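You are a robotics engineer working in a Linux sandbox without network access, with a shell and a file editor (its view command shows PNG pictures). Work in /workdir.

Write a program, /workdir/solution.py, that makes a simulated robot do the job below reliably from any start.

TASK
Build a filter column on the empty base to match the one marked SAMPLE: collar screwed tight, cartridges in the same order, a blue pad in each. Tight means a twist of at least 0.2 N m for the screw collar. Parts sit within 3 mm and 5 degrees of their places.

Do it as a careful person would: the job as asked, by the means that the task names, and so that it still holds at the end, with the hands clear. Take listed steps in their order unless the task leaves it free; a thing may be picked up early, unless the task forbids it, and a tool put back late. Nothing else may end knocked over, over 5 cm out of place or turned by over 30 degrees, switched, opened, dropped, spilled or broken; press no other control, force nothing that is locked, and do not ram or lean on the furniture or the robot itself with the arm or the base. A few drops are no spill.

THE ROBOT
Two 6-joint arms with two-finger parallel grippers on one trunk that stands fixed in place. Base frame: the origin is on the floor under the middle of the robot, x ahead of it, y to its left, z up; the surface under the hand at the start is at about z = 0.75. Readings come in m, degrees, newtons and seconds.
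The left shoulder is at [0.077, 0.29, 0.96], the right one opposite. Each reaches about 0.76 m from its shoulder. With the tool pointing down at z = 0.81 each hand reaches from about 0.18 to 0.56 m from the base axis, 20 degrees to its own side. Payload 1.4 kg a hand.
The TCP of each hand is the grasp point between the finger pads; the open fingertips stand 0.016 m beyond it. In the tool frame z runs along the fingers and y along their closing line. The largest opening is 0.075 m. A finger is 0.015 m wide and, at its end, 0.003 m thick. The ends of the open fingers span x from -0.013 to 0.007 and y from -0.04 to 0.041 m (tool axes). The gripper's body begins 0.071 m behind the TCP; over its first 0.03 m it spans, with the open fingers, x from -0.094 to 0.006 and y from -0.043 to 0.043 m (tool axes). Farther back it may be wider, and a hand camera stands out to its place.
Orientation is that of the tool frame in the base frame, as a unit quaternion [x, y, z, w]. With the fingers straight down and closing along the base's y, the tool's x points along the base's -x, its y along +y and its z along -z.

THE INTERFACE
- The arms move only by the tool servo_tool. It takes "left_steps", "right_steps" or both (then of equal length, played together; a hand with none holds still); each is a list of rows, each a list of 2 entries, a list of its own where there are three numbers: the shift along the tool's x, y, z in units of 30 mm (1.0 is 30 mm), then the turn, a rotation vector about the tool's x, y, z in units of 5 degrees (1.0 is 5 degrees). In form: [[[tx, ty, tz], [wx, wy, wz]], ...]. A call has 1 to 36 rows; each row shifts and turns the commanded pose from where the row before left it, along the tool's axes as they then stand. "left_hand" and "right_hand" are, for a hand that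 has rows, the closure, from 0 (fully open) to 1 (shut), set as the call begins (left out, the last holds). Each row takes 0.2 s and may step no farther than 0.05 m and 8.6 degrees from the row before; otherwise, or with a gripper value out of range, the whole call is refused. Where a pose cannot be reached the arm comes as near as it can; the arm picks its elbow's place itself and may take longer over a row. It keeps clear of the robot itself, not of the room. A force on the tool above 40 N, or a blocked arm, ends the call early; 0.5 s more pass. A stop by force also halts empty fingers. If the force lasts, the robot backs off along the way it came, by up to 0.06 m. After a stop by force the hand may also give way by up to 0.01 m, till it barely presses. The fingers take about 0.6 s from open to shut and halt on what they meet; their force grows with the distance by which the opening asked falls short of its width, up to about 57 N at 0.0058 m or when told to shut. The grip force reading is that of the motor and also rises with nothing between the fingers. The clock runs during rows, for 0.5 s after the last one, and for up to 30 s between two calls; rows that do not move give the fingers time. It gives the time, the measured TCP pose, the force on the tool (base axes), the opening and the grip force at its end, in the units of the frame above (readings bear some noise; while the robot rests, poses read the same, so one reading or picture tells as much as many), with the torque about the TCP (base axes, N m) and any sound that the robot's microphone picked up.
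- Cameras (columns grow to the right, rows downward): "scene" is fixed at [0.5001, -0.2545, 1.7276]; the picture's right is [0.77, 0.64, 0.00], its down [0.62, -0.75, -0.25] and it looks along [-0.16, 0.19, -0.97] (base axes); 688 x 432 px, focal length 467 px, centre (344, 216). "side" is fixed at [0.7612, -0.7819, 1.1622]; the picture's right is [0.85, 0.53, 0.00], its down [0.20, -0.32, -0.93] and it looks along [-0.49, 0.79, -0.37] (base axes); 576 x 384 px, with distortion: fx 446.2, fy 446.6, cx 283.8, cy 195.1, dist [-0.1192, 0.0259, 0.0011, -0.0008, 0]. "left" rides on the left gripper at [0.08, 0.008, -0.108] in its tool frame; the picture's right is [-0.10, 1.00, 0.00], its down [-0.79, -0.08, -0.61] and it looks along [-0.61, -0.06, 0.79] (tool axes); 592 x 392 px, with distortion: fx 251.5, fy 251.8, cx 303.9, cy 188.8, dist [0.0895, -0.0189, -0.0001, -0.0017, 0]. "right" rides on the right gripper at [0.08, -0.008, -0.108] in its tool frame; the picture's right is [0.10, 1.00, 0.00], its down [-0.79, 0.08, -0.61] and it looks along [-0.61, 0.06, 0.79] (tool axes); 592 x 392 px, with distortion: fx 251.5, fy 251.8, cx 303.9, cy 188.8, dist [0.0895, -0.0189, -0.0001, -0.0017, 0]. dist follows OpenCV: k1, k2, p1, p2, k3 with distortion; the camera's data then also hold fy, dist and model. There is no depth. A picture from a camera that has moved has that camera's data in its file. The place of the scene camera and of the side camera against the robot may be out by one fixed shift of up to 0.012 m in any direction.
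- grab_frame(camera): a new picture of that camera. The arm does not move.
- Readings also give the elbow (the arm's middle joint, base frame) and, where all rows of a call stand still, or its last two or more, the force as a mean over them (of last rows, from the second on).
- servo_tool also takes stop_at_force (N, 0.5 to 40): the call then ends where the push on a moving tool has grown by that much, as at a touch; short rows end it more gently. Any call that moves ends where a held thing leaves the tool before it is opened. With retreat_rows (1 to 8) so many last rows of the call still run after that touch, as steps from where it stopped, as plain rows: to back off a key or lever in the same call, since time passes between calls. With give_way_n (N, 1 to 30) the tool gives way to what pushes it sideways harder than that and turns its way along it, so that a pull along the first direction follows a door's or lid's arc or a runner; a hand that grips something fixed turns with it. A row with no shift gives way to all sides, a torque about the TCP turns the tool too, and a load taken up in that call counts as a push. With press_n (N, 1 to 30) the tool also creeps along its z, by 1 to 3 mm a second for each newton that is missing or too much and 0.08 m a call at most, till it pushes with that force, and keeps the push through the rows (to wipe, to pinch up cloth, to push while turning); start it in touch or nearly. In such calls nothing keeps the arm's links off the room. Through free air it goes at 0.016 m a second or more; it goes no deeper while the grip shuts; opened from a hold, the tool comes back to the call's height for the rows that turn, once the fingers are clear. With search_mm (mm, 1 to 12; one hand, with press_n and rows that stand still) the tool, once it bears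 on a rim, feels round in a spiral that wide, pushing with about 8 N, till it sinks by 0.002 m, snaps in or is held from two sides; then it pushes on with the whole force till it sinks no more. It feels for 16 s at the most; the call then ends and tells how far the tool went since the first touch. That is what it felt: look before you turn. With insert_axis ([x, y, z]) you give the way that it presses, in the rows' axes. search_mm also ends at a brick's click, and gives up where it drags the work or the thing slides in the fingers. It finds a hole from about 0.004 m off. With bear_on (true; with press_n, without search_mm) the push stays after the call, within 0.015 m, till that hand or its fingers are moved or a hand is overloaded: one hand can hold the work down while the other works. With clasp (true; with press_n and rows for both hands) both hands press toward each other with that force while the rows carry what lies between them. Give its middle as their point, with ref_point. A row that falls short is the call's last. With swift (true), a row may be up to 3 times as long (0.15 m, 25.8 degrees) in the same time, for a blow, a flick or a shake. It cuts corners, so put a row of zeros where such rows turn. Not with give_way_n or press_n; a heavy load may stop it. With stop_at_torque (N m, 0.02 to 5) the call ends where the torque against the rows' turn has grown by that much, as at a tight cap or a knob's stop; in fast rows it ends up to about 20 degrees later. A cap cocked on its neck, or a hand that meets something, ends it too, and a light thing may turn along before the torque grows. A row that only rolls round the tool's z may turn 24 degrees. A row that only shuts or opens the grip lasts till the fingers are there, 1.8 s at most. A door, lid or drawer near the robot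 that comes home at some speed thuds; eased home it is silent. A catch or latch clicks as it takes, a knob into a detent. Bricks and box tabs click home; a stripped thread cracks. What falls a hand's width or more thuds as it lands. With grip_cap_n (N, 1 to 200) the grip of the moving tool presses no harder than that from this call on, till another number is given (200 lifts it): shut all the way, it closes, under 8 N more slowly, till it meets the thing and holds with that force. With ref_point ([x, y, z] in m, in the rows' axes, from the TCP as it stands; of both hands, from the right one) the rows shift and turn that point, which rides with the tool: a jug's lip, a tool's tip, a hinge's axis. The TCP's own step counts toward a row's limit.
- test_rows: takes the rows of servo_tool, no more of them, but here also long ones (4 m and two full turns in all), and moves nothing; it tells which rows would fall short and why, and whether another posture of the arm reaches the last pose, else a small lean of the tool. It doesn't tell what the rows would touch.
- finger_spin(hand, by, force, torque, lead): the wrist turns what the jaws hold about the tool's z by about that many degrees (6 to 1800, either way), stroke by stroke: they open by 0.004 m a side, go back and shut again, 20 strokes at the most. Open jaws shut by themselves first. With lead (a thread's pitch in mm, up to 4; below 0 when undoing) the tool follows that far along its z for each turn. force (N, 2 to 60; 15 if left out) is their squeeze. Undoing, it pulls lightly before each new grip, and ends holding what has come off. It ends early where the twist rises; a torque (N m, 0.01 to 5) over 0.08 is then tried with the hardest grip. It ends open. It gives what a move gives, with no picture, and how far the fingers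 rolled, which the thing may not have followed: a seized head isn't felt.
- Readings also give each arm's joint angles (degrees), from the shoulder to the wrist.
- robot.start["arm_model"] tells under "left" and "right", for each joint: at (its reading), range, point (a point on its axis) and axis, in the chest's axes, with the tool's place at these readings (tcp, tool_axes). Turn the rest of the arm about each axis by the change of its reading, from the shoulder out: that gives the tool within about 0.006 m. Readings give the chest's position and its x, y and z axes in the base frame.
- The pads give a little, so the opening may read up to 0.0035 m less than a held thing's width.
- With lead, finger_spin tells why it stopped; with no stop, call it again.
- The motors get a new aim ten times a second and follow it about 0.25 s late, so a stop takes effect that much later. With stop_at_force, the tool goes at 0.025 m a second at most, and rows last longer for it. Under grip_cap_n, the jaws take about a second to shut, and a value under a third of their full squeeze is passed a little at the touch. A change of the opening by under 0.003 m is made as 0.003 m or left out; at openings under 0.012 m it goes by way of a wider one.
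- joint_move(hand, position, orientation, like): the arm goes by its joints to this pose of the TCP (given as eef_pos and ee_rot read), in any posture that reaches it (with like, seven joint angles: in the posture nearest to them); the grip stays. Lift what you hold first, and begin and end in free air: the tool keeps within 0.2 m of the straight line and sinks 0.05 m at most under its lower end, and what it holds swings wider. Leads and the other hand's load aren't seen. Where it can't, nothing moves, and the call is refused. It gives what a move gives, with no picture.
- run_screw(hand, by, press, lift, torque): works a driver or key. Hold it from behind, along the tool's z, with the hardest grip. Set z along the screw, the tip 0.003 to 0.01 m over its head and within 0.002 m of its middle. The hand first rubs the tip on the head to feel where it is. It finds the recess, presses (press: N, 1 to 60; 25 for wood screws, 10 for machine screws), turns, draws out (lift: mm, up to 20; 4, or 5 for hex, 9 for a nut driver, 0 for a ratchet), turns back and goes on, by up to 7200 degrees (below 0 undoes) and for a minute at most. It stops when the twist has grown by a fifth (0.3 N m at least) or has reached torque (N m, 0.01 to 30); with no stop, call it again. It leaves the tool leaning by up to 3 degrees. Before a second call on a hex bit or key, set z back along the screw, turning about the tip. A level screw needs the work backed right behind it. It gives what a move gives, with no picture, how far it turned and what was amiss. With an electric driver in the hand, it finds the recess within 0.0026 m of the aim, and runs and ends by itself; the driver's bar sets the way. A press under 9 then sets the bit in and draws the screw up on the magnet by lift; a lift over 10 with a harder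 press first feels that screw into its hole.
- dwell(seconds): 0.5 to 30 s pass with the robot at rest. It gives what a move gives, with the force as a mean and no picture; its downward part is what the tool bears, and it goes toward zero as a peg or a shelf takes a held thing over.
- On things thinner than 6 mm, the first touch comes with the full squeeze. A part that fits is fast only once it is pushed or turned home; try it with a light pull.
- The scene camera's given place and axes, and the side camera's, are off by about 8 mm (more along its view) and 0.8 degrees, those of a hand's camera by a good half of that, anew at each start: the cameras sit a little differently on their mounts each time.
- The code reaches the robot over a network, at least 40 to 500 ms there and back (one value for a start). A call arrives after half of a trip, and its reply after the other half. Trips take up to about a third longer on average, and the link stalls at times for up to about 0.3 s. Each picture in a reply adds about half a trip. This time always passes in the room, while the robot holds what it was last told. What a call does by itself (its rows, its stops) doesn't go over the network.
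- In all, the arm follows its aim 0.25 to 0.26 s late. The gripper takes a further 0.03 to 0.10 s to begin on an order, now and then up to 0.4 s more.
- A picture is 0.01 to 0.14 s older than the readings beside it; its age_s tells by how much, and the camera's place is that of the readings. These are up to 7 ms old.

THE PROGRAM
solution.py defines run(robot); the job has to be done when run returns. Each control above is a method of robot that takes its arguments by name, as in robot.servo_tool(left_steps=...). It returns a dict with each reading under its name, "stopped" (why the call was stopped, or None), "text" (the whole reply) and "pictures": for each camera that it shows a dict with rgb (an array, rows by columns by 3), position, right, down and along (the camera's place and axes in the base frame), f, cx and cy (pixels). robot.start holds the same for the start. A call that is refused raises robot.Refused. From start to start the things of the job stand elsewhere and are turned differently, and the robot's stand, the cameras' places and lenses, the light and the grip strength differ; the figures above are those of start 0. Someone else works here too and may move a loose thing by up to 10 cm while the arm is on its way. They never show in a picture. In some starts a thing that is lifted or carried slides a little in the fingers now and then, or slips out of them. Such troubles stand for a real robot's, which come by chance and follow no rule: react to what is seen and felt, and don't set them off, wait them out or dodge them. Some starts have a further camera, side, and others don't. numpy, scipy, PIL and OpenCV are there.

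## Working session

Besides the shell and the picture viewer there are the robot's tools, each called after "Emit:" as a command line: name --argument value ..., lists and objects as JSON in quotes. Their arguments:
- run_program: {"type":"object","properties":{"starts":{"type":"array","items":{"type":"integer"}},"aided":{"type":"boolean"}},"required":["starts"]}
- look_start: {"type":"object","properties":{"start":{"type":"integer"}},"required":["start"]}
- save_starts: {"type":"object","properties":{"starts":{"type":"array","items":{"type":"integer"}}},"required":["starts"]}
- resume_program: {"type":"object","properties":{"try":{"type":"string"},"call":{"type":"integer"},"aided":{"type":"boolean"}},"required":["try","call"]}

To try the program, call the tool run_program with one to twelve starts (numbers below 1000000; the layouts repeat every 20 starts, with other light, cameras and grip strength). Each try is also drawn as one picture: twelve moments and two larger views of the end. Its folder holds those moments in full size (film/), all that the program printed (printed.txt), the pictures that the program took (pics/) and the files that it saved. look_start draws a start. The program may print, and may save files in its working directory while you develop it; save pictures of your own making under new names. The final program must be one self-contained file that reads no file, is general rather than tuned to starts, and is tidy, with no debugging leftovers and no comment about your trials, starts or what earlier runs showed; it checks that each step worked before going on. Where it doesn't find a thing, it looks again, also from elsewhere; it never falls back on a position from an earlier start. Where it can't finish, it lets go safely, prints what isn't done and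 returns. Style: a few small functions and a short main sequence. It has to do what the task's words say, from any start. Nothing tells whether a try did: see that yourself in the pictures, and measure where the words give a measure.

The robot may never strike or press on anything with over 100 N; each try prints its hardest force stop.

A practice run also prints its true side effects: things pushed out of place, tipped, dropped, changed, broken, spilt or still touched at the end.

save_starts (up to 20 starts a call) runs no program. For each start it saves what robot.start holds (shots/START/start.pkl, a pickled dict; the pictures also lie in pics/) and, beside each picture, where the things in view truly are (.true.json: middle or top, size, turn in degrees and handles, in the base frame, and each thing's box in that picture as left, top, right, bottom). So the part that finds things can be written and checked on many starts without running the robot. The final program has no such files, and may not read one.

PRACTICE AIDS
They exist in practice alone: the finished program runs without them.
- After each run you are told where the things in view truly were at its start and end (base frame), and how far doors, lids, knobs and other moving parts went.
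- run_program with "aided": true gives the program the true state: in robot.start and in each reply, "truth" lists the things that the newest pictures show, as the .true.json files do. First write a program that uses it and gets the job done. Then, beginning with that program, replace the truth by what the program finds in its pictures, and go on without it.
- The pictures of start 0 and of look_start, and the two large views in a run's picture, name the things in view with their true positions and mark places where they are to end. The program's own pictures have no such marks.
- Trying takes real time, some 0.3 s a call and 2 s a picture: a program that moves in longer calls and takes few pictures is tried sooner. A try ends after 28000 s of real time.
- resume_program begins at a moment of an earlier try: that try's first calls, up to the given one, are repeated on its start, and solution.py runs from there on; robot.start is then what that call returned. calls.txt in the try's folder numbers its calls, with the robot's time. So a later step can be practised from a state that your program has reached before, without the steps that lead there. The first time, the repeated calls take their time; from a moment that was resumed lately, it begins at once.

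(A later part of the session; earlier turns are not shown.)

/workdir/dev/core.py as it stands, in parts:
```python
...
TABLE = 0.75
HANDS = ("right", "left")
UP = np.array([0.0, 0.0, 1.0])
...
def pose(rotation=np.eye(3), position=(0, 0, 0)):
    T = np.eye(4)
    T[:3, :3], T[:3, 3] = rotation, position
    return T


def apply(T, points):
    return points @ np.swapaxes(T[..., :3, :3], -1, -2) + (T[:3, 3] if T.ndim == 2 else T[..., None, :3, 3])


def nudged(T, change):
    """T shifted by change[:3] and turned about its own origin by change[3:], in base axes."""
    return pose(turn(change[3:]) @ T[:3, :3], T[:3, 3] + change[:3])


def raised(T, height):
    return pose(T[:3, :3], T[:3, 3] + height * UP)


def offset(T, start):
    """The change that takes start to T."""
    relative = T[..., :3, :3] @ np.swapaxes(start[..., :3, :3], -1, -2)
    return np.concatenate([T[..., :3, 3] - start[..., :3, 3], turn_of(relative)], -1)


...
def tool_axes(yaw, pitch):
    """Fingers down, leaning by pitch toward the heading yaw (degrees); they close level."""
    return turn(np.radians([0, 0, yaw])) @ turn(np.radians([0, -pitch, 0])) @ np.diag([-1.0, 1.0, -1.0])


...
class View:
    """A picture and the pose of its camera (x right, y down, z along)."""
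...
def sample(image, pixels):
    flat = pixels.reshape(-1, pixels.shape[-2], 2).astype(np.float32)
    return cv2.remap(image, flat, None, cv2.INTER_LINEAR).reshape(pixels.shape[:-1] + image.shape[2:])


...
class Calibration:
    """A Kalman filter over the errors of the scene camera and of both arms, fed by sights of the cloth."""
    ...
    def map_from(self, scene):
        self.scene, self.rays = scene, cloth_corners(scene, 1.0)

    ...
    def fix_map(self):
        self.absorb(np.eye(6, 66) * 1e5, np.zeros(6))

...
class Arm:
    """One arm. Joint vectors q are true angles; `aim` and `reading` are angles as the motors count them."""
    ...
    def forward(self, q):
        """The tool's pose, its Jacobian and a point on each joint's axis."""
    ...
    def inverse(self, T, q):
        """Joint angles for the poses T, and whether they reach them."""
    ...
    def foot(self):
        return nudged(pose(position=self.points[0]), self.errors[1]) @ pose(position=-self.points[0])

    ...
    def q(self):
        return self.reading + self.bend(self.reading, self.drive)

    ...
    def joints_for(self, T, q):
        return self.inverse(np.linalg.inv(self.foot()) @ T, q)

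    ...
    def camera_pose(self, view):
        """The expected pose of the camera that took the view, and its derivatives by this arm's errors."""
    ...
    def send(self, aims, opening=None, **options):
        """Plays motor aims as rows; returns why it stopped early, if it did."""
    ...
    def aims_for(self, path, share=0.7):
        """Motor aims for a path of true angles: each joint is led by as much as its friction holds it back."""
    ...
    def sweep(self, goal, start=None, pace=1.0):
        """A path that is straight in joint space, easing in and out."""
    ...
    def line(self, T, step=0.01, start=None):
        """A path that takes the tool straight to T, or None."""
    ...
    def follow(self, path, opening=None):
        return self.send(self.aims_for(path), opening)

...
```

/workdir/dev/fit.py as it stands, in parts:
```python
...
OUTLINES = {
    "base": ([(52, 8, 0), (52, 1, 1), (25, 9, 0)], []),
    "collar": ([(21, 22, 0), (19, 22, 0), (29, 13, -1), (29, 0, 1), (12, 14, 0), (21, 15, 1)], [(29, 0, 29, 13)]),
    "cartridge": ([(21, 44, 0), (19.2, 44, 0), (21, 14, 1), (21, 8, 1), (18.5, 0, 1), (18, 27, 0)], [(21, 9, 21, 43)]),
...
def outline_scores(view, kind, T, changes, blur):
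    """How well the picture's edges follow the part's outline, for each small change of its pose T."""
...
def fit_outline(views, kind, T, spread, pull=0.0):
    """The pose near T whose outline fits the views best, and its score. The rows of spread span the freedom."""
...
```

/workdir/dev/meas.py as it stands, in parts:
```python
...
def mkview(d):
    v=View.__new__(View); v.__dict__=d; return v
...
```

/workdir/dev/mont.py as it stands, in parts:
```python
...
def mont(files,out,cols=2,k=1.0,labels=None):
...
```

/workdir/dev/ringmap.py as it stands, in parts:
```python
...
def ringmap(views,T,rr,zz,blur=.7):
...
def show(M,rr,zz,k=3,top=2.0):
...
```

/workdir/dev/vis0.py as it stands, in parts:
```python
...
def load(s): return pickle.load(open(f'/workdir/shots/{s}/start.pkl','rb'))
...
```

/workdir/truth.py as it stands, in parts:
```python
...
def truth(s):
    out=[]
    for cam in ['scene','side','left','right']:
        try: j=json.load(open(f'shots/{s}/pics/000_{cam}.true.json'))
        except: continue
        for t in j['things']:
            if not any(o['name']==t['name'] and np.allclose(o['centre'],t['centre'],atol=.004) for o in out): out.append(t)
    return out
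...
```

View /tmp/m.png

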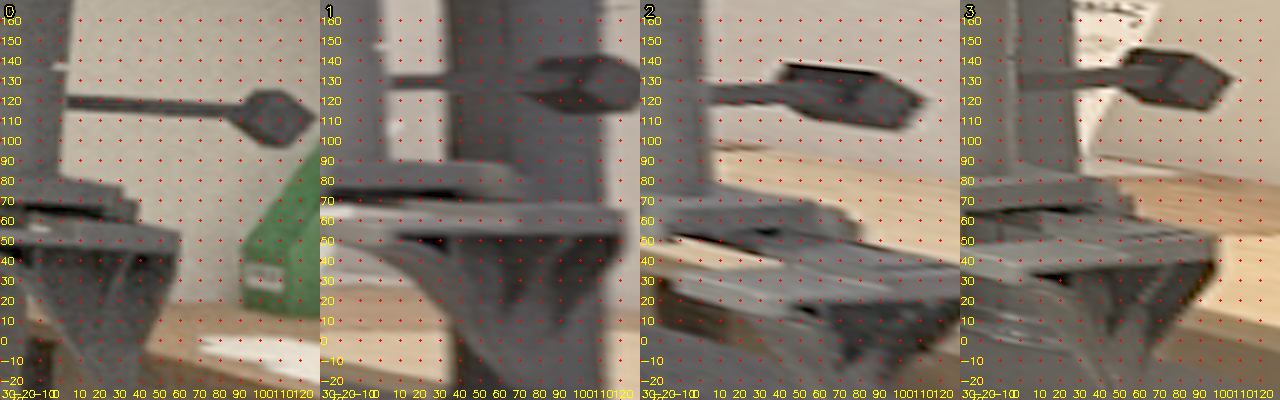

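```bash
cd /workdir/dev; cat > plan.py <<'EOF'
from fit import *

# ---------------------------------------------------------------- keeping clear

# Each kind of thing as standing cylinders: (radius, top).
SHAPES = {"base": [(0.052, 0.009), (0.026, 0.056)], "sample": [(0.06, 0.035), (0.03, 0.26)], "collar": [(0.029, 0.022)],
          "cartridge": [(0.021, 0.044)], "pad": [(0.0175, 0.008)], "hopper": [(0.029, 0.038)], "cover": [(0.029, 0.009), (0.008, 0.024)]}
OPEN = 0.075


class Thing:
    def __init__(self, kind, position, colour=None):
        self.kind, self.colour, self.T = kind, colour, pose(position=position)

    @property
    def position(self):
        return self.T[:3, 3]


def hand_shape(opening):
    """Balls (x, y, z, radius) that cover the fingers, the gripper's body and its camera, in the tool frame."""
    finger = [(7, 3, 16), (-5, 3, 16), (8, 7, 0), (-18, 7, 0), (8, 12, -20), (-37, 12, -20), (8, 22, -42),
              (-30, 22, -42), (-62, 22, -42), (8, 38, -62), (-45, 38, -62), (-100, 38, -60)]
    balls = [(x, side * (500 * opening + y), z, 0) for x, thickness, z in finger for y in (0, thickness) for side in (-1, 1)]
    balls += [(x, y, -82, 22) for x in (-14, -76) for y in (-24, 24)] + [(-44, 0, -125, 50), (-44, 0, -175, 48)]
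    balls += [(45, 0, -122, 8)] + [(88, y, -120, 16) for y in (-20, 20)]
    return np.array(balls) / 1000


def part_shape(kind, grip):
    """Balls that cover a part which is held at the pose grip in the tool frame."""
    angle = np.arange(8) * np.pi / 4
    radius, top = SHAPES[kind][0]
    points = np.vstack([np.c_[radius * np.cos(angle), radius * np.sin(angle), np.full(8, z)] for z in (0, top)])
    return np.c_[apply(grip, points), np.zeros(16)]


def clearance(arm, q, balls, things, table=True):
    """For each joint vector, the least distance of the hand's balls and the forearm from the things."""
    T, _, joints = arm.forward(q)
    share = np.linspace(0, 1, 6)[:, None]
    forearm = joints[..., 2:3, :] * share + joints[..., 3:4, :] * (1 - share)
    points = apply(arm.foot(), np.concatenate([apply(T, balls[:, :3]), forearm, joints[..., 4:5, :]], -2))
    x, y, z = np.moveaxis(points, -1, 0)
    distance = np.maximum(x - 0.17, z - 0.925) + (np.abs(y - arm.points[0, 1]) < 0) * 1.0
    if table:
        distance = np.minimum(distance, np.maximum(z - TABLE, 0.25 - x))
    for thing in things:
        radial = np.hypot(x - thing.position[0], y - thing.position[1])
        for radius, top in SHAPES[thing.kind]:
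            beside, above = radial - radius, z - thing.position[2] - top
            distance = np.minimum(distance, np.where((beside > 0) & (above > 0), np.hypot(beside, above), np.maximum(beside, above)))
    return (distance - np.r_[balls[:, 3], [0.042] * 7]).min(-1)


def route(arm, goal, balls, things, pace=1.0):
    """A smooth path in joint space to goal that keeps clear of the things, or None."""
    start, random = arm.q, np.random.default_rng(0)
    ends = clearance(arm, np.array([start, goal]), balls, things)
    t = np.linspace(0, 1, 200)[:, None]
    blend = np.hstack([(1 - t) ** 3, 3 * t * (1 - t) ** 2, 3 * t * t * (1 - t), t ** 3])
    bends = random.normal(size=(600, 2, 6)) * np.linspace(0, 0.8, 600)[:, None, None] * [1, 1, 1, 0.7, 0.4, 0.4]
    bends[::2, 1] = bends[::2, 0]
    for bend in bends:
        handles = np.linspace(start, goal, 4)
        handles[1:3] = np.clip(handles[1:3] + bend, *arm.limits)
        curve = blend @ handles
        T = arm.forward(curve[::5])[0]
        gone = [np.linalg.norm(T[:, :3, 3] - T[end, :3, 3], axis=1) for end in (0, -1)]
        needed = np.minimum(0.03, np.minimum(ends[0] + 0.3 * gone[0], ends[1] + 0.3 * gone[1]) - 0.003)
        if (clearance(arm, curve[::5], balls, things) > needed).all():
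            return paced(arm, curve, pace)
    return None


def paced(arm, curve, pace):
    """Rows along a finely sampled curve of joint vectors, easing in and out."""
    T = arm.forward(curve)[0]
    steps = offset(T[1:], T[:-1])
    gone = np.r_[0, np.cumsum(np.maximum(np.linalg.norm(steps[:, :3], axis=1) / 0.04, np.linalg.norm(steps[:, 3:], axis=1) / 0.1))]
    share = np.linspace(0, 1, int(1.5 * gone[-1] / pace) + 4)[1:]
    return np.stack([np.interp(gone[-1] * share ** 2 * (3 - 2 * share), gone, joint) for joint in curve.T], 1)
EOF
cat > t_reach.py <<'EOF'
from plan import *
import pickle,sys,os
os.chdir('/workdir'); sys.path.append('/workdir'); from truth import truth
np.set_printoptions(precision=1, suppress=True, linewidth=200)
def guess(a,T):
    w=apply(T,np.array([[-.044,0,-.22]]))[...,0,:]-a.points[0]; h=np.arctan2(w[...,1],w[...,0]); q=np.zeros(h.shape+(6,))+np.radians([0,-10,80,50,90,0]); q[...,0]=h*np.sign(a.axes[0,2]); return q
def easy(a,q):
    d=np.degrees(q); return (d[...,2]>30)&(np.abs(d[...,3])<83)&(np.abs(d[...,4]-90)<70)&(np.abs(d[...,5])<110)
for s in range(20):
    class R: start=pickle.load(open(f'/workdir/shots/{s}/start.pkl','rb'))
    cal=Calibration(); b=[t for t in truth(s) if 'base' in t['name']][0]['centre']; out=[]
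    for h in HANDS:
        a=Arm(R,h,cal); yaws=np.arange(-180,180,10); ps=np.arange(0,70,2.5)
        for z in (.056+.022,.2+.02,.25+.025):
            T=np.array([[pose(tool_axes(y,p),[b[0],b[1],TABLE+z]) for y in yaws] for p in ps]); q,ok=a.inverse(T,guess(a,T)); ok&=easy(a,q)
            i=np.argmax(ok.any(1)) if ok.any() else -1
            out.append(f'{h[0]} z{z:.2f}: {ps[i]:4.1f}'+(f' span{[int(ok[k].sum()*10) for k in (0,4,8,12)]}' if z<.1 and h=='right' else ''))
    print(s,b[:2],' | '.join(out))
EOF
python3 t_reach.py
```

```text
0 [0.541, -0.086] r z0.08:  0.0 span[30, 0, 160, 160] | r z0.22: 25.0 | r z0.28: 32.5 | l z0.08: 35.0 | l z0.22: 45.0 | l z0.28: 50.0
1 [0.544, -0.007] r z0.08: 22.5 span[0, 0, 0, 110] | r z0.22: 35.0 | r z0.28: 40.0 | l z0.08: 25.0 | l z0.22: 35.0 | l z0.28: 42.5
2 [0.535, -0.132] r z0.08:  0.0 span[80, 230, 210, 190] | r z0.22: 20.0 | r z0.28: 27.5 | l z0.08: 40.0 | l z0.22: 50.0 | l z0.28: 55.0
3 [0.559, -0.144] r z0.08:  0.0 span[40, 0, 160, 170] | r z0.22: 25.0 | r z0.28: 32.5 | l z0.08: 47.5 | l z0.22: 55.0 | l z0.28: 62.5
4 [0.531, -0.071] r z0.08:  0.0 span[30, 0, 160, 160] | r z0.22: 25.0 | r z0.28: 32.5 | l z0.08: 30.0 | l z0.22: 40.0 | l z0.28: 47.5
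5 [0.484, -0.029] r z0.08:  0.0 span[90, 220, 210, 190] | r z0.22: 20.0 | r z0.28: 27.5 | l z0.08: 15.0 | l z0.22: 27.5 | l z0.28: 35.0
6 [0.546, -0.052] r z0.08: 17.5 span[0, 0, 100, 140] | r z0.22: 30.0 | r z0.28: 37.5 | l z0.08: 30.0 | l z0.22: 40.0 | l z0.28: 47.5
7 [0.527, -0.135] r z0.08:  0.0 span[120, 230, 210, 190] | r z0.22: 20.0 | r z0.28: 27.5 | l z0.08: 40.0 | l z0.22: 50.0 | l z0.28: 55.0
8 [0.575, -0.149] r z0.08: 15.0 span[0, 0, 120, 150] | r z0.22: 27.5 | r z0.28: 35.0 | l z0.08: 50.0 | l z0.22: 60.0 | l z0.28: 65.0
9 [0.485, -0.095] r z0.08:  0.0 span[230, 220, 220, 200] | r z0.22: 15.0 | r z0.28: 22.5 | l z0.08: 25.0 | l z0.22: 37.5 | l z0.28: 42.5
10 [0.499, -0.016] r z0.08:  0.0 span[40, 0, 160, 170] | r z0.22: 25.0 | r z0.28: 32.5 | l z0.08: 17.5 | l z0.22: 27.5 | l z0.28: 35.0
11 [0.55, -0.161] r z0.08:  0.0 span[70, 220, 200, 180] | r z0.22: 22.5 | r z0.28: 30.0 | l z0.08: 47.5 | l z0.22: 57.5 | l z0.28: 62.5
12 [0.589, -0.092] r z0.08: 22.5 span[0, 0, 0, 110] | r z0.22: 35.0 | r z0.28: 40.0 | l z0.08: 45.0 | l z0.22: 55.0 | l z0.28: 60.0
13 [0.54, -0.172] r z0.08:  0.0 span[100, 220, 220, 200] | r z0.22: 20.0 | r z0.28: 27.5 | l z0.08: 47.5 | l z0.22: 57.5 | l z0.28: 62.5
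14 [0.587, 0.05] r z0.08: 37.5 span[0, 0, 0, 0] | r z0.22: 47.5 | r z0.28: 55.0 | l z0.08: 27.5 | l z0.22: 37.5 | l z0.28: 45.0
15 [0.639, -0.164] r z0.08: 30.0 span[0, 0, 0, 50] | r z0.22: 40.0 | r z0.28: 45.0 | l z0.08: 67.5 | l z0.22: 67.5 | l z0.28: 67.5
16 [0.495, -0.159] r z0.08:  0.0 span[230, 220, 210, 210] | r z0.22: 12.5 | r z0.28: 20.0 | l z0.08: 37.5 | l z0.22: 47.5 | l z0.28: 55.0
17 [0.577, -0.07] r z0.08: 22.5 span[0, 0, 0, 110] | r z0.22: 35.0 | r z0.28: 40.0 | l z0.08: 40.0 | l z0.22: 50.0 | l z0.28: 55.0
18 [0.514, -0.101] r z0.08:  0.0 span[110, 220, 220, 200] | r z0.22: 20.0 | r z0.28: 27.5 | l z0.08: 32.5 | l z0.22: 42.5 | l z0.28: 47.5
19 [0.513, -0.119] r z0.08:  0.0 span[140, 220, 210, 200] | r z0.22: 17.5 | r z0.28: 25.0 | l z0.08: 35.0 | l z0.22: 45.0 | l z0.28: 50.0
```

```bash
cd /workdir/dev; cat > harness.py <<'EOF'

import pickle, os, time, sys
np.set_printoptions(precision=2, suppress=True, linewidth=200)
RESUME=None
class Rec:
    def __init__(s, robot):
        s.robot=robot; s.Refused=robot.Refused; s.out=open('notes.txt','w'); s.old=[]
        if RESUME: s.old=pickle.load(open(f'/workdir/runs/{RESUME[0]}/log.pkl','rb'))[:RESUME[1]+1]
        s.start=s.old[0][2] if s.old else robot.start; s.log=[('start',{},s.start)]
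    def __getattr__(s,name):
        def call(**kw):
            if len(s.log)<len(s.old):
                n,k,r=s.old[len(s.log)]
                assert n==name and all(np.shape(k[x])==np.shape(kw[x]) and np.allclose(k[x],kw[x],atol=2e-3) for x in k if 'steps' in x),('replay differs',len(s.log))
            else: r=getattr(s.robot,name)(**kw)
            s.log.append((name,kw,r)); return r
        return call
    def note(s,*a):
        print(f'[{len(s.log)-1}]',*a,file=s.out,flush=True)
    def save(s): pickle.dump(s.log,open('log.pkl','wb'))
def run(robot):
    global note
    rec=Rec(robot); note=rec.note
    try: experiment(rec)
    except Exception:
        import traceback; traceback.print_exc(file=sys.stdout)
    finally: rec.save()
EOF
cat > mk.sh <<'EOF'
#!/bin/bash
# mk.sh files... : joins dev files into solution.py
cd /workdir/dev; cat "$@" | grep -v -E '^from (core|fit|plan|act|find|job) import' > ../solution.py
[ -n "$RES" ] && echo "RESUME=($RES)" >> ../solution.py
python3 -m py_compile ../solution.py
EOF
chmod +x mk.sh
cat > x0.py <<'EOF'

KEEP=[]
PARK=np.radians([-50,-10,125,45,90,0])
def guess(a,T):
    w=apply(T,np.array([[-.044,0,-.22]]))[...,0,:]-a.points[0]; h=np.arctan2(w[...,1],w[...,0]); q=np.zeros(h.shape+(6,))+np.radians([0,-10,80,50,90,0]); q[...,0]=h*np.sign(a.axes[0,2]); return q
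def goto(a,T,things,balls=None,opening=None):
    q,ok=a.joints_for(T,guess(a,T)); assert ok,T
    p=route(a,q,hand_shape(a.gap) if balls is None else balls,things); assert p is not None
    s=a.follow(p,opening)
    if s: note('goto',s)
def look(a,tag=''):
    v=a.look(); d=offset(v.T,a.camera_pose(v)[0])
    if not v.located or np.abs(d[:3]).max()>.0015: note('look',tag,v.located,d[:3]*1000,np.degrees(d[3:]))
    KEEP.append((tag,a.name,{**v.__dict__,'edges':{}},a.T,a.gap)); return v
def step(a,T,share=.5,**kw):
    q=a.joints_for(T,a.q)[0]; m=a.aims_for([q],share)[0]; return a.send([(m+a.aim)/2,m],**kw)
def settle(a,T,point=np.zeros(3),tol=.0007,tries=7):
    for n in range(tries+1):
        e=apply(a.T,point)-apply(T,point)
        if np.hypot(*e[:2])<tol and abs(e[2])<1.5*tol or n==tries: break
        step(a,T)
    note('settle',n,e*1000,np.degrees(offset(a.T,T)[3:]))
def slide(a,T,stp=.006,opening=None):
    s=a.follow(a.line(T,stp),opening)
    if s: note('slide',s)
def grip(a,opening,cap=None):
    a.send([a.aim]*4,opening,**({'grip_cap_n':cap} if cap else {})); note('grip',opening,a.gap,a.reply[a.name+'_finger_force'],a.reply['stopped'])
def prelude(robot):
    cal=Calibration(); arms={h:Arm(robot,h,cal) for h in HANDS}; R,L=arms['right'],arms['left']
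    for a in arms.values():
        a.follow(a.sweep(np.r_[a.q[0],PARK[1:]])); a.follow(a.sweep(PARK))
    sc=View(robot.grab_frame(camera='scene')['pictures']['scene']); cal.map_from(sc)
    P=lambda k,x,y,c=None:Thing(k,[x,y,TABLE],c)
    things=[P('base',.541,-.086),P('collar',.322,-.116),P('cartridge',.351,-.353),P('cartridge',.406,-.158),P('cartridge',.5,-.211),P('cartridge',.38,-.257),
            P('pad',.42,-.079),P('pad',.397,.012),P('pad',.391,.125),P('pad',.362,.249),P('hopper',.316,.109),P('cover',.437,-.379),P('sample',.482,.254)]
    for y,p,x in [(0,5,[.33,-.3,.95]),(60,20,[.4,-.25,.92]),(-20,25,[.4,-.15,.9]),(30,35,[.55,-.2,.95]),(70,15,[.4,-.4,1.0]),(10,15,[.35,-.2,.86])]:
        goto(R,pose(tool_axes(y,p),x),things); look(R,'cal')
    return cal,R,L,things
def held_at(axes,pos,point): return pose(axes,pos-axes@point)
XY=np.eye(6)[:2]
EOF
cat > e6.py <<'EOF'
def wrench(a): return np.array(a.reply[a.name+'_contact_force']),np.array(a.reply[a.name+'_torque'])
def experiment(robot):
  try:
    cal,R,L,things=prelude(robot); base,collar=things[:2]
    vs=[]
    for y,p,dz in ((20,20,.11),(60,25,.10),(-20,25,.09),(20,40,.08)):
        goto(R,pose(tool_axes(y,p),base.position+dz*UP),things); vs.append(look(R,'base'))
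    cal.fix_map()
    for v in vs: T,s=fit_outline([v],'base',base.T,XY*.01); note('base',T[:3,3]*1000,s)
    base.T,s=fit_outline(vs,'base',base.T,XY*.01); note('base',base.position*1000,s)
    ax=tool_axes(30,20); pt=np.array([.001,0,.010])
    for dz in (.06,.035):
        goto(R,held_at(ax,collar.position+dz*UP,pt),things); v=look(R,'collar'); collar.T,s=fit_outline([v],'collar',collar.T,XY*.01); note('collar',collar.position*1000,s)
    G=held_at(ax,collar.position+.011*UP,pt)
    settle(R,raised(G,.018),pt,.0015); slide(R,raised(G,.003),.004); settle(R,G,pt,.001); look(R,'pre')
    grip(R,0,30); v=look(R,'grip'); T,s=fit_outline([v],'collar',collar.T,np.eye(6)[:3]*.002); note('gripped',(T[:3,3]-collar.position)*1000,s)
    hold=np.linalg.inv(R.T)@T
    slide(R,raised(G,.05)); things.remove(collar)
    def inhand(hold,tag):
        v=look(R,tag); tool=v.T@np.linalg.inv(R.lens); sp=np.zeros((4,6)); sp[:3,:3]=np.eye(3)*.002; sp[3,3:]=tool[:3,1]*.04
        T,s=fit_outline([v],'collar',tool@hold,sp); new=np.linalg.inv(tool)@T; note('inhand',new[:3,3]*1000,np.degrees(offset(new,hold)[3:]),s,'tilt',np.degrees(T[:2,2])); return new
    hold=inhand(hold,'held')
    ax=tool_axes(65,20); at=lambda ax,z:held_at(ax,base.position+z*UP,hold[:3,3])
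    goto(R,at(ax,.085),things,np.vstack([hand_shape(R.gap),part_shape('collar',hold)])); hold=inhand(hold,'held')
    slide(R,at(ax,.064),.004); settle(R,at(ax,.060),hold[:3,3]); hold=inhand(hold,'held')
    for z in np.arange(.058,.0415,-.002):
        step(R,at(ax,z)); note('down %.0f'%(z*1000),(apply(R.T,hold[:3,3])-base.position)*1000,*wrench(R),np.degrees(R.aim-R.reading),R.reply['stopped'])
        if apply(R.T,hold[:3,3])[2]-TABLE>z+.003: break
    hold=inhand(hold,'down'); robot.grab_frame(camera='side')
    z=apply(R.T,hold[:3,3])[2]-TABLE
    for y0 in range(65,-25,-15):
        path=R.joints_for(np.array([at(tool_axes(y,20),z-.001) for y in np.linspace(y0,y0-15,5)[1:]]),R.q)[0]
        R.send(R.aims_for(path,.8)); p=apply(R.T,hold[:3,3])-base.position; z=p[2]
        note('turn',y0-15,p*1000,np.degrees(offset(R.T,pose(tool_axes(y0-15,20)))[3:]),*wrench(R),np.degrees(R.aim-R.reading),R.reply['stopped'],R.reply.get('sound'))
    hold=inhand(hold,'turned'); robot.grab_frame(camera='side'); note(R.reply['text'])
    grip(R,.075); slide(R,raised(R.T,.04)); look(R,'after'); robot.grab_frame(camera='side')
  finally: pickle.dump(KEEP,open('keep.pkl','wb'))
EOF
./mk.sh core.py fit.py plan.py harness.py x0.py e6.py
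```

```text
(no output)
```

Emit:
run_program --starts '[0]'

```text
start 0: the program ran to its end; ended at 77 s after 39 calls; force stops 0; side effects: col collar is still touched; picture: runs/006_start0/film.png
truly, at the start (base frame, m): column base middle [0.541, -0.086, 0.778], turned 68.0 degrees; quartz cartridge middle [0.351, -0.353, 0.772], turned 175.0 degrees; strainer pad middle [0.42, -0.079, 0.754], turned -40.0 degrees; carbon cartridge middle [0.406, -0.158, 0.772], turned -71.0 degrees; strainer pad middle [0.397, 0.012, 0.754], turned -170.0 degrees; porcelain cartridge middle [0.5, -0.211, 0.772], turned 151.0 degrees; strainer pad middle [0.362, 0.249, 0.754], turned -1.0 degrees; granite cartridge middle [0.38, -0.257, 0.772], turned 110.0 degrees; strainer pad middle [0.391, 0.125, 0.754], turned 50.0 degrees; filling hopper middle [0.316, 0.109, 0.769], turned -104.0 degrees; dust cover middle [0.437, -0.379, 0.762], turned 11.0 degrees; screw collar middle [0.322, -0.116, 0.761], turned -96.0 degrees; sample column middle [0.482, 0.254, 0.88], turned -116.0 degrees
truly, at the end (base frame, m): column base middle [0.529, -0.029, 0.778], turned 68.0 degrees; quartz cartridge middle [0.351, -0.353, 0.772], turned 175.0 degrees; strainer pad middle [0.42, -0.079, 0.754], turned -40.0 degrees; carbon cartridge middle [0.406, -0.158, 0.772], turned -71.0 degrees; strainer pad middle [0.397, 0.012, 0.754], turned -170.0 degrees; porcelain cartridge middle [0.5, -0.211, 0.772], turned 151.0 degrees; strainer pad middle [0.362, 0.249, 0.754], turned -1.0 degrees; granite cartridge middle [0.38, -0.257, 0.772], turned 110.0 degrees; strainer pad middle [0.391, 0.125, 0.754], turned 50.0 degrees; filling hopper middle [0.316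, 0.109, 0.769], turned -104.0 degrees; dust cover middle [0.437, -0.379, 0.762], turned 11.0 degrees; screw collar middle [0.322, -0.117, 0.81], turned -96.0 degrees; sample column middle [0.482, 0.254, 0.88], turned -116.0 degrees; porcelain sand sachet middle [0.625, -0.34, 0.758]; small bag middle [0.7, -0.217, 0.753], turned -94.0 degrees; three-pin jumper connector middle [0.762, -0.137, 0.751], turned 91.0 degrees
Traceback (most recent call last):
  File "solution.py", line 587, in run
    try: experiment(rec)
         ~~~~~~~~~~^^^^^
  File "solution.py", line 654, in experiment
    goto(R,at(ax,.085),things,np.vstack([hand_shape(R.gap),part_shape('collar',hold)])); hold=inhand(hold,'held')
    ~~~~^^^^^^^^^^^^^^^^^^^^^^^^^^^^^^^^^^^^^^^^^^^^^^^^^^^^^^^^^^^^^^^^^^^^^^^^^^^^^^^
  File "solution.py", line 597, in goto
    q,ok=a.joints_for(T,guess(a,T)); assert ok,T
                                            ^^
AssertionError: [[-0.4  -0.91  0.14  0.64]
 [-0.85  0.42  0.31 -0.15]
 [-0.34  0.   -0.94  0.86]
 [ 0.    0.    0.    1.  ]]
```

```bash
cd /workdir/runs/006_start0; cat notes.txt; cd ../../dev; python3 - <<'EOF'
from t_fit import *
K=pickle.load(open('../runs/006_start0/keep.pkl','rb'))
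mont([k[2]['rgb'][::-1,::-1,::-1].copy() for k in K[4:]],'/tmp/m.png',4,.65,[k[0] for k in K[4:]])
EOF
```

```text
[25] base [ 557.56 -130.22  750.  ] 0.4536088470931723
[25] base [ 586.81 -121.04  750.  ] 0.3492197753832793
[25] base [ 555.96 -128.19  750.  ] 0.5599854381221572
[25] base [ 551.29 -132.96  750.  ] 0.5666196128143599
[25] base [ 638.37 -146.63  750.  ] 0.4534416723809246
[27] collar [ 334.05 -114.42  750.  ] 2.012182610340984
[29] collar [ 334.1  -114.32  750.  ] 1.7116194137198364
[30] settle 1 [0.14 1.12 1.38] [ 0.09 -0.11  0.33]
[34] settle 3 [-0.46 -0.18 -1.25] [-0.14  0.   -0.12]
[36] grip 0 0.0568 26.3 None
[37] gripped [ 1.22  0.53 -0.99] 1.6158638224547672
[39] inhand [ 2.07  1.   21.55] [-0.   -1.87 -0.  ] 1.5773769766394834 tilt [-1.42 -0.82]
```

View /tmp/m.png

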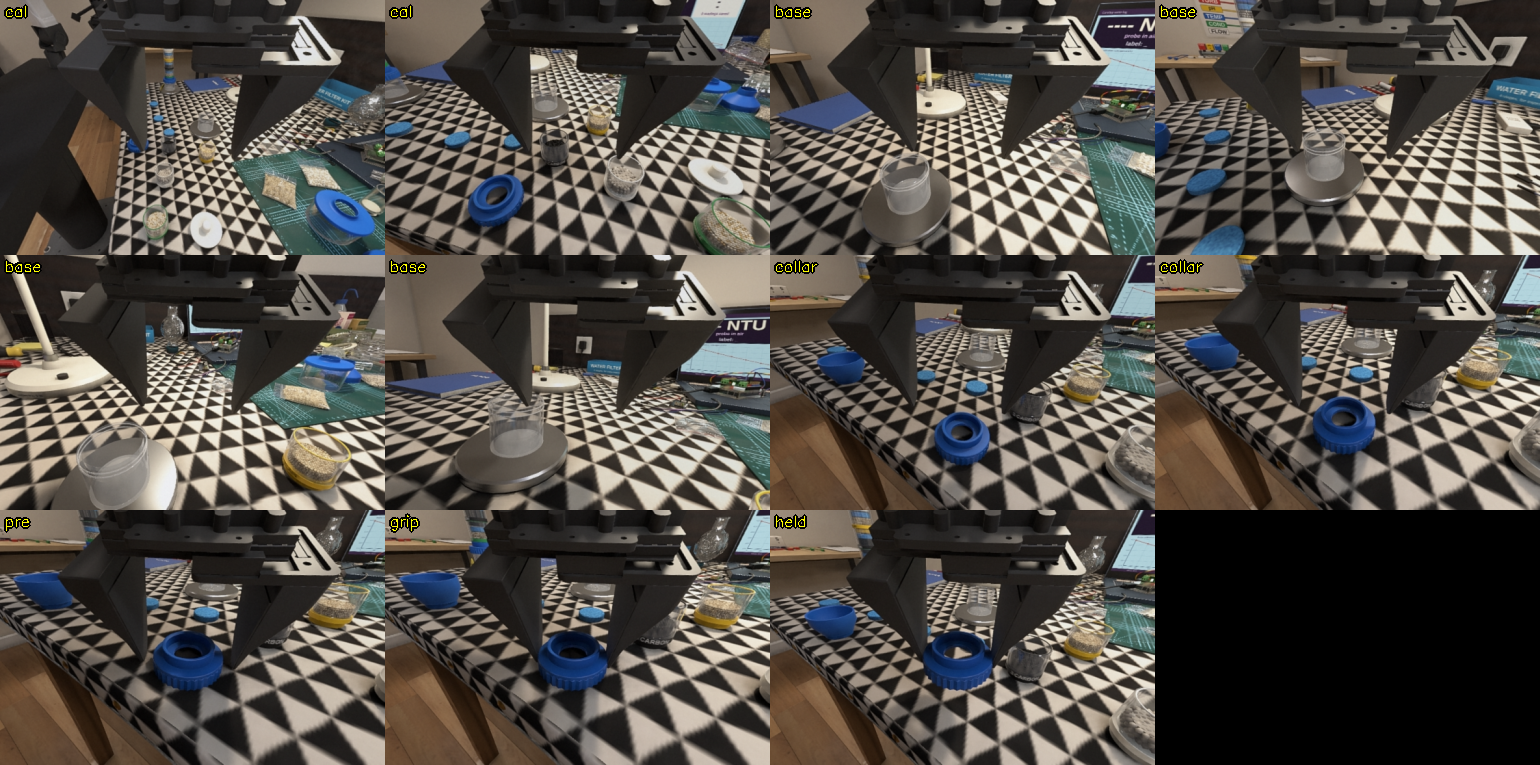

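```bash
cd /workdir/dev; sed -i 's/    flat = pixels.reshape(-1, pixels.shape\[-2\], 2).astype(np.float32)\n//' core.py; python3 - <<'EOF'
import re
s=open('core.py').read()
s=s.replace('''    return cv2.remap(image, flat, None, cv2.INTER_LINEAR).reshape(pixels.shape[:-1] + image.shape[2:])''','''    parts = [cv2.remap(image, flat[i:i + 30000], None, cv2.INTER_LINEAR) for i in range(0, len(flat), 30000)]
    return np.concatenate(parts).reshape(pixels.shape[:-1] + image.shape[2:])''')
open('core.py','w').write(s)
EOF
cat > t1.py <<'EOF'
from ringmap import *
K=pickle.load(open('../runs/006_start0/keep.pkl','rb')); V=[mkview(k[2]) for k in K]
mont([top(v,(.54,-.06),8,110,1.5,gridstep=50) for v in V[:10]],'/tmp/m1.png',5,1)
T,s=fit_outline(V[6:10],'base',pose(position=[.537,-.025,TABLE]),XY(.005)); print(T[:3,3],s)
rr=np.arange(18,56,.25); zz=np.arange(-3,60,.25); a=show(ringmap(V[6:10],T,rr,zz),rr,zz,k=2,top=1.6)
T,s=fit_outline(V[10:13],'collar',pose(position=[.334,-.114,TABLE]),XY(.005)); print(T[:3,3],s)
rr=np.arange(8,33,.25); zz=np.arange(-3,27,.25); b=show(ringmap(V[10:13]+[V[5]],T,rr,zz),rr,zz,k=4,top=2.5)
m=cv2.imread('/tmp/m1.png'); c=np.zeros((m.shape[0]+510,m.shape[1],3),np.uint8); c[:m.shape[0]]=m; c[m.shape[0]:m.shape[0]+a.shape[0],:a.shape[1]]=a; c[m.shape[0]:m.shape[0]+b.shape[0],700:700+b.shape[1]]=b
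cv2.imwrite('/tmp/m.png',c); print([np.round(k[3][:3,3],2).tolist() for k in K[:8]])
EOF
python3 t1.py
```

```text
[ 0.542 -0.025  0.75 ] 1.002214489281946
[ 0.334 -0.114  0.75 ] 1.7766359437486754
[[0.34, -0.3, 0.95], [0.4, -0.25, 0.92], [0.4, -0.15, 0.9], [0.55, -0.2, 0.95], [0.4, -0.4, 1.0], [0.35, -0.2, 0.86], [0.54, -0.09, 0.86], [0.54, -0.09, 0.84]]
```

View /tmp/m.png

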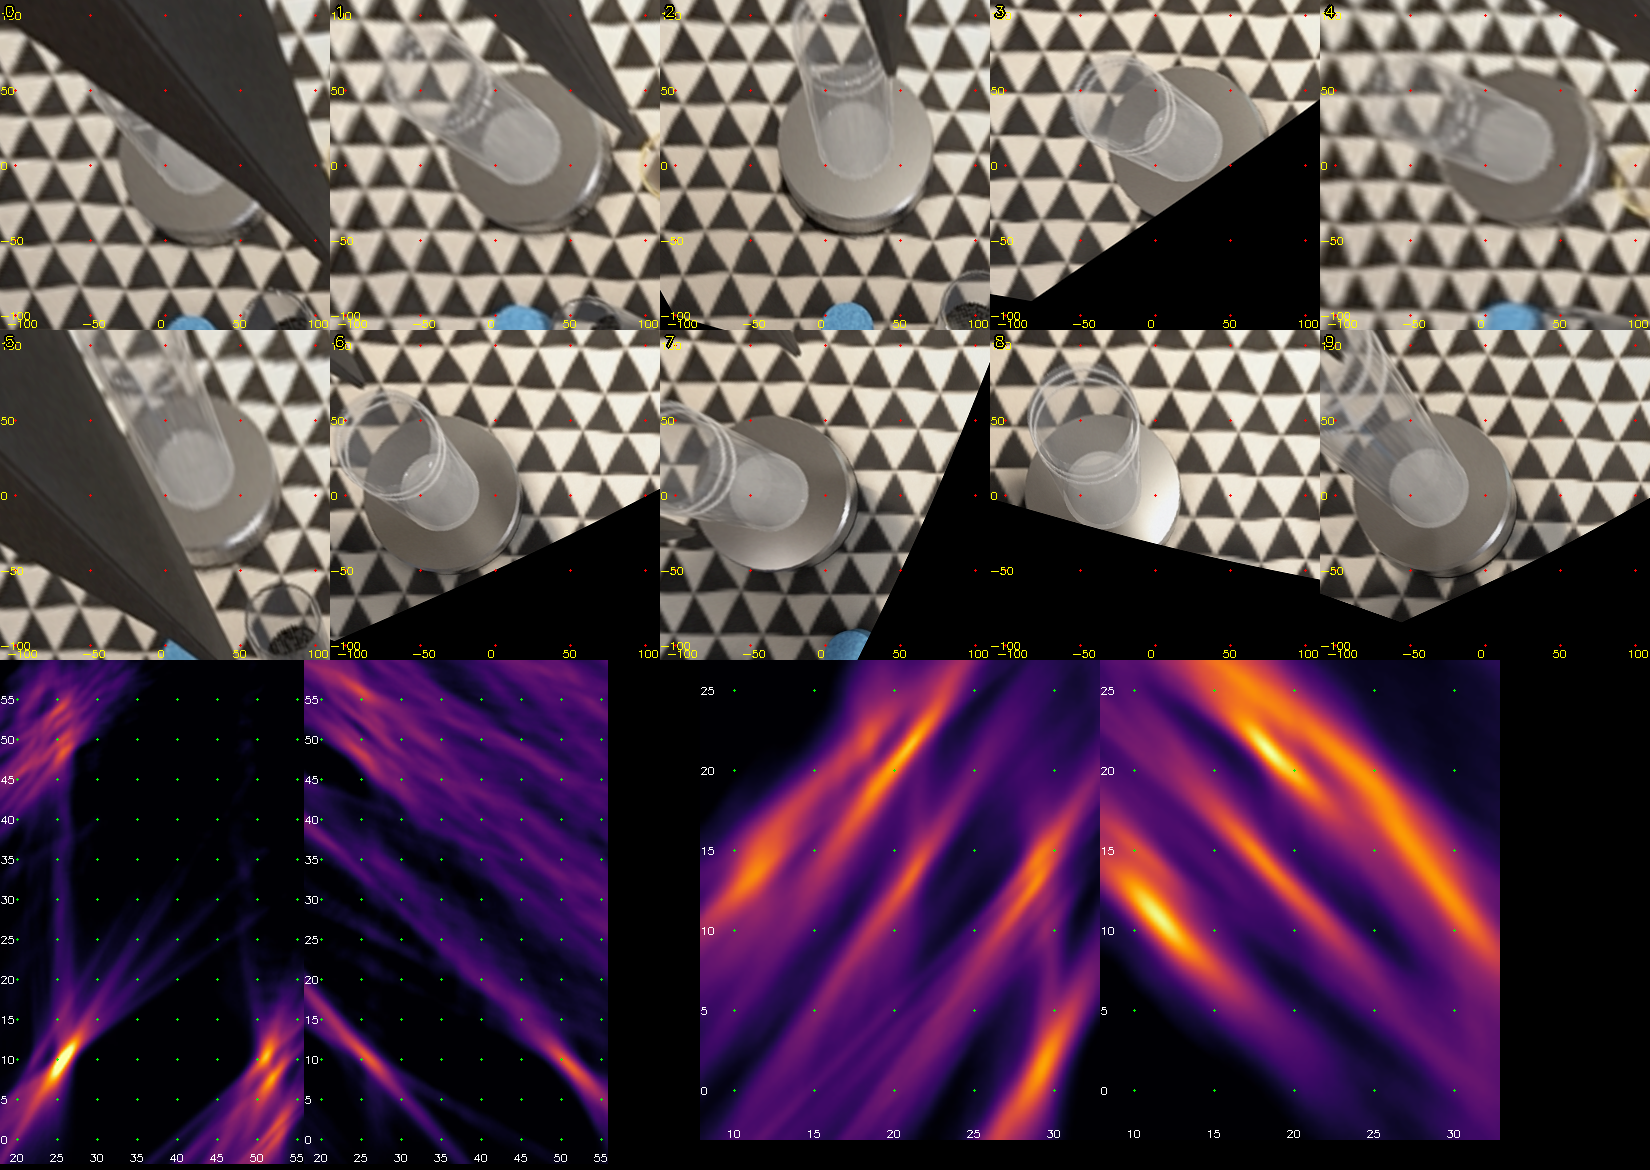

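```bash
cd /workdir/dev; python3 - <<'EOF'
s=open('fit.py').read()
s=s.replace('''"base": ([(52, 8, 0), (52, 1, 1), (25, 9, 0)], []),''','''"base": ([(50.7, 10, 0), (51.8, 8.5, 1), (52, 1.5, 1), (25.3, 10, 0)], []),''')
s=s.replace('''"collar": ([(21, 22, 0), (19, 22, 0), (29, 13, -1), (29, 0, 1), (12, 14, 0), (21, 15, 1)], [(29, 0, 29, 13)]),''','''"collar": ([(20.7, 21.7, 0), (18.3, 21.4, -1), (28.6, 13.8, 0), (29, 1, 1), (11.5, 14, 1), (11.5, 11, -1), (21, 14, 1), (18.2, 14, -1)], [(29, 1, 29, 13)]),''')
open('fit.py','w').write(s)
s=open('x0.py').read()
s+='''
def wide(v,thing,reach=.11):
    g=np.mgrid[-reach:reach:.002,-reach:reach:.002].reshape(2,-1).T; ch=np.c_[g,np.zeros((len(g),4))]
    sc=outline_scores(v,thing.kind,thing.T,ch,1.6); T,s=fit_outline([v],thing.kind,nudged(thing.T,ch[np.argmax(sc)]),XY*.003)
    note('wide',thing.kind,(T[:3,3]-thing.position)*1000,s); thing.T=T
'''
open('x0.py','w').write(s)
s=open('e6.py').read()
s=s.replace("vs.append(look(R,'base'))","vs.append(look(R,'base')); wide(vs[-1],base)").replace("XY*.01); note('base'","XY*.003); note('base'").replace("tool_axes(65,20)","tool_axes(65,25)").replace("tool_axes(30,20)","tool_axes(30,25)").replace("(y,20)","(y,25)").replace("(y0-15,20)","(y0-15,25)")
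open('e6.py','w').write(s)
EOF
./mk.sh core.py fit.py plan.py harness.py x0.py e6.py
```

```text
(no output)
```

Emit:
run_program --starts '[0]'

```text
start 0: the program ran to its end; ended at 110 s after 69 calls; force stops 0; side effects: none; picture: runs/007_start0/film.png
truly, at the start (base frame, m): column base middle [0.541, -0.086, 0.778], turned 68.0 degrees; quartz cartridge middle [0.351, -0.353, 0.772], turned 175.0 degrees; strainer pad middle [0.42, -0.079, 0.754], turned -40.0 degrees; carbon cartridge middle [0.406, -0.158, 0.772], turned -71.0 degrees; strainer pad middle [0.397, 0.012, 0.754], turned -170.0 degrees; porcelain cartridge middle [0.5, -0.211, 0.772], turned 151.0 degrees; strainer pad middle [0.362, 0.249, 0.754], turned -1.0 degrees; granite cartridge middle [0.38, -0.257, 0.772], turned 110.0 degrees; strainer pad middle [0.391, 0.125, 0.754], turned 50.0 degrees; filling hopper middle [0.316, 0.109, 0.769], turned -104.0 degrees; dust cover middle [0.437, -0.379, 0.762], turned 11.0 degrees; screw collar middle [0.322, -0.116, 0.761], turned -96.0 degrees; sample column middle [0.482, 0.254, 0.88], turned -116.0 degrees
truly, at the end (base frame, m): column base middle [0.541, -0.086, 0.778], turned 67.0 degrees; quartz cartridge middle [0.351, -0.353, 0.772], turned 175.0 degrees; strainer pad middle [0.42, -0.079, 0.754], turned -40.0 degrees; carbon cartridge middle [0.406, -0.158, 0.772], turned -71.0 degrees; strainer pad middle [0.397, 0.012, 0.754], turned -170.0 degrees; porcelain cartridge middle [0.5, -0.211, 0.772], turned 151.0 degrees; strainer pad middle [0.362, 0.249, 0.754], turned -1.0 degrees; granite cartridge middle [0.38, -0.257, 0.772], turned 110.0 degrees; strainer pad middle [0.391, 0.125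, 0.754], turned 50.0 degrees; filling hopper middle [0.316, 0.109, 0.769], turned -104.0 degrees; dust cover middle [0.437, -0.379, 0.762], turned 11.0 degrees; screw collar middle [0.541, -0.086, 0.811], turned -151.0 degrees; small bag middle [0.7, -0.217, 0.753], turned -94.0 degrees; one-pin jumper connector middle [0.741, -0.148, 0.751], turned 103.0 degrees; three-pin jumper connector middle [0.762, -0.137, 0.751], turned 91.0 degrees; two-pin jumper connector middle [0.78, -0.147, 0.751], turned 82.0 degrees
truly, parts that move: lamp button slides from 0 (shut) to 3 (open) mm: -0 at the start, -0 to -0 on the way, -0 at the end
```

```bash
cd /workdir/runs/007_start0; cat notes.txt
```

```text
[19] wide base [12.67  4.8   0.  ] 1.157726845971008
[21] wide base [ 0.39 -0.79  0.  ] 0.7862507053190702
[23] wide base [0.58 0.07 0.  ] 0.6840451720997398
[25] wide base [-0.14 -0.09  0.  ] 0.9703302133779218
[25] base [553.64 -81.2  750.  ] 1.1578539007547732
[25] base [554.05 -81.98 750.  ] 0.7863239866024686
[25] base [554.62 -81.89 750.  ] 0.684179955158623
[25] base [554.5 -82.  750. ] 0.9703302515298842
[25] base [554.24 -81.82 750.  ] 0.8007550027105903
[27] collar [ 333.79 -113.76  750.  ] 2.406469728998748
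[29] collar [ 334.   -113.51  750.  ] 2.060544748924514
[31] settle 2 [ 0.02  0.33 -0.54] [ 0.15  0.4  -0.12]
[36] settle 4 [-0.04 -0.12 -0.82] [-0.19  0.15  0.3 ]
[38] grip 0 0.0568 25.8 None
[39] gripped [0.17 0.53 0.66] 1.7546262630081335
[41] inhand [ 6.36  0.85 19.34] [-0.   -0.23 -0.  ] 1.6913204119134395 tilt [-0.03 -0.24]
[43] inhand [ 6.7   1.   18.58] [-0.    0.12 -0.  ] 1.4741552139491798 tilt [-0.07  0.33]
[51] settle 7 [-2.05 -0.42 -3.19] [-0.27  0.46  0.15]
[52] inhand [ 6.49  1.07 18.52] [-0.   -0.33 -0.  ] 1.6656245405102994 tilt [0.65 0.12]
[53] down 58 [-2.66 -0.29 56.9 ] [ 8.5  4.  -1. ] [-0.06  0.07  0.05] [-0.2  -1.58  0.25 -0.6  -0.37  0.34] None
[54] down 56 [-0.45 -0.44 57.39] [1.2 0.6 2.2] [-0.07  0.07 -0.08] [-0.22  0.52  0.66 -1.16 -0.55 -0.56] None
[55] down 54 [ 2.12  0.77 57.63] [3.7 1.6 2.4] [-0.1   0.1  -0.07] [-0.21  0.68  1.14 -1.18 -0.58 -0.66] None
[56] inhand [ 6.54  1.02 18.74] [-0.    0.18  0.  ] 1.6094630603185551 tilt [-0.27 -0.29]
[58] turn 50 [-1.36 -0.81 54.99] [-0.05  0.24  1.22] [10.6  3.8  0.4] [0.02 0.11 0.06] [ 0.3  -0.99  1.09 -1.39  0.94  1.63] None None
[59] turn 35 [-1.81 -0.5  51.18] [-0.26  0.37  0.95] [12.2  4.4  0.4] [-0.02  0.16  0.09] [ 0.29 -1.24  1.01 -1.26  1.05  1.65] None None
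[60] turn 20 [-1.48 -0.5  51.  ] [-0.23  0.31  1.06] [11.5  4.8  0.1] [-0.03  0.11  0.1 ] [ 0.31 -1.18  1.18 -0.01  1.13  1.77] None None
[61] turn 5 [-0.58  0.36 50.81] [-0.17  0.26  0.82] [-12.2  -8.   -2.3] [ 0.2  -0.11  0.1 ] [ 0.28  0.74 -0.37 -0.    1.03  1.5 ] None None
[62] turn -10 [-0.15  0.58 50.76] [-0.06 -0.16  1.16] [-11.8  -6.6  -0.4] [-0.06  0.1   0.13] [ 0.24  1.25 -1.44  1.12  1.03  1.87] None None
[63] turn -25 [ 0.52  0.7  50.84] [0.05 0.11 1.32] [-12.3  -7.4  -1.3] [-0.02  0.13  0.14] [ 0.28  1.3  -1.31  1.23  1.22  2.11] None None
[64] inhand [ 6.    1.01 19.41] [-0.   -0.58 -0.  ] 1.9628469912157231 tilt [-0.45 -0.01]
[65] t: 105.4
left_eef_pos: [0.2249, 0.501, 0.9288]
left_ee_rot: [-0.414, 0.892, 0.083, 0.159]
left_contact_force: [1.2, 0.6, 0.3]
left_torque: [0.01, 0.0, 0.06]
left_finger_gap: 0.075
left_finger_force: 0.0
left_joint angles: [-50.1, -11.0, 0.0, 126.2, 44.3, 90.8, -0.4]
left_elbow: [0.04, 0.277, 1.2189]
right_eef_pos: [0.5416, -0.0883, 0.8168]
right_ee_rot: [0.206, 0.959, -0.061, 0.186]
right_contact_force: [-12.3, -7.4, -1.3]
right_torque: [-0.02, 0.13, 0.14]
right_finger_gap: 0.0568
right_finger_force: 26.3
right_joint angles: [26.1, 60.6, 0.0, 50.1, 56.5, 108.6, 48.3]
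right_elbow: [0.284, -0.19, 1.09]
right joints allow a turn about the tool's z of: [60.0, -170.0]
chest position: [0.0001, -0.0, 0.9599]
chest axes: [[1.0, 0.0, 0.0], [0.0, 1.0, 0.0], [0.0, 0.0, 1.0]]
[66] grip 0.075 0.0747 0.2 None
```

```bash
cd /workdir/dev; python3 - <<'EOF'
s=open('e6.py').read()
s=s.replace('''  finally:''','''    done=False
    for k in range(9):
        G=at(tool_axes(65,25),z)
        goto(R,raised(G,.02),[]) if k==0 else R.follow(R.joints_for(np.array([at(tool_axes(y,25),z+.001) for y in np.linspace(-40,65,22)[1:]]),R.q)[0])
        settle(R,G,hold[:3,3],.0012,4); v=look(R,'stroke'); T,s=fit_outline([v],'collar',raised(base.T,z),np.eye(6)[:3]*.002); B,sb=fit_outline([v],'base',base.T,XY*.002)
        note('collar',(T[:3,3]-base.position)*1000,s,'base',(B[:3,3]-base.position)*1000,sb)
        grip(R,0); z0=apply(R.T,hold[:3,3])[2]-TABLE
        for y0 in range(65,-40,-15):
            path=R.joints_for(np.array([at(tool_axes(y,25),z0-.001) for y in np.linspace(y0,y0-15,5)[1:]]),R.q)[0]
            R.send(R.aims_for(path,.8)); p=apply(R.T,hold[:3,3])-base.position
            note('turn',y0-15,p*1000,np.degrees(offset(R.T,pose(tool_axes(y0-15,25)))[5]).round(1),*wrench(R),np.degrees(R.aim-R.reading)[3:],R.reply['stopped'],[x for x in R.reply if 'sound' in x])
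            if wrench(R)[1][2]>.6: done=True; break
        grip(R,.075); z=min(z,T[2,3]-TABLE)
        if done: break
    slide(R,raised(R.T,.04)); look(R,'after')
  finally:''')
open('e7.py','w').write(s)
EOF
RES="'007_start0',69" ./mk.sh core.py fit.py plan.py harness.py x0.py e7.py
```

```text
(no output)
```

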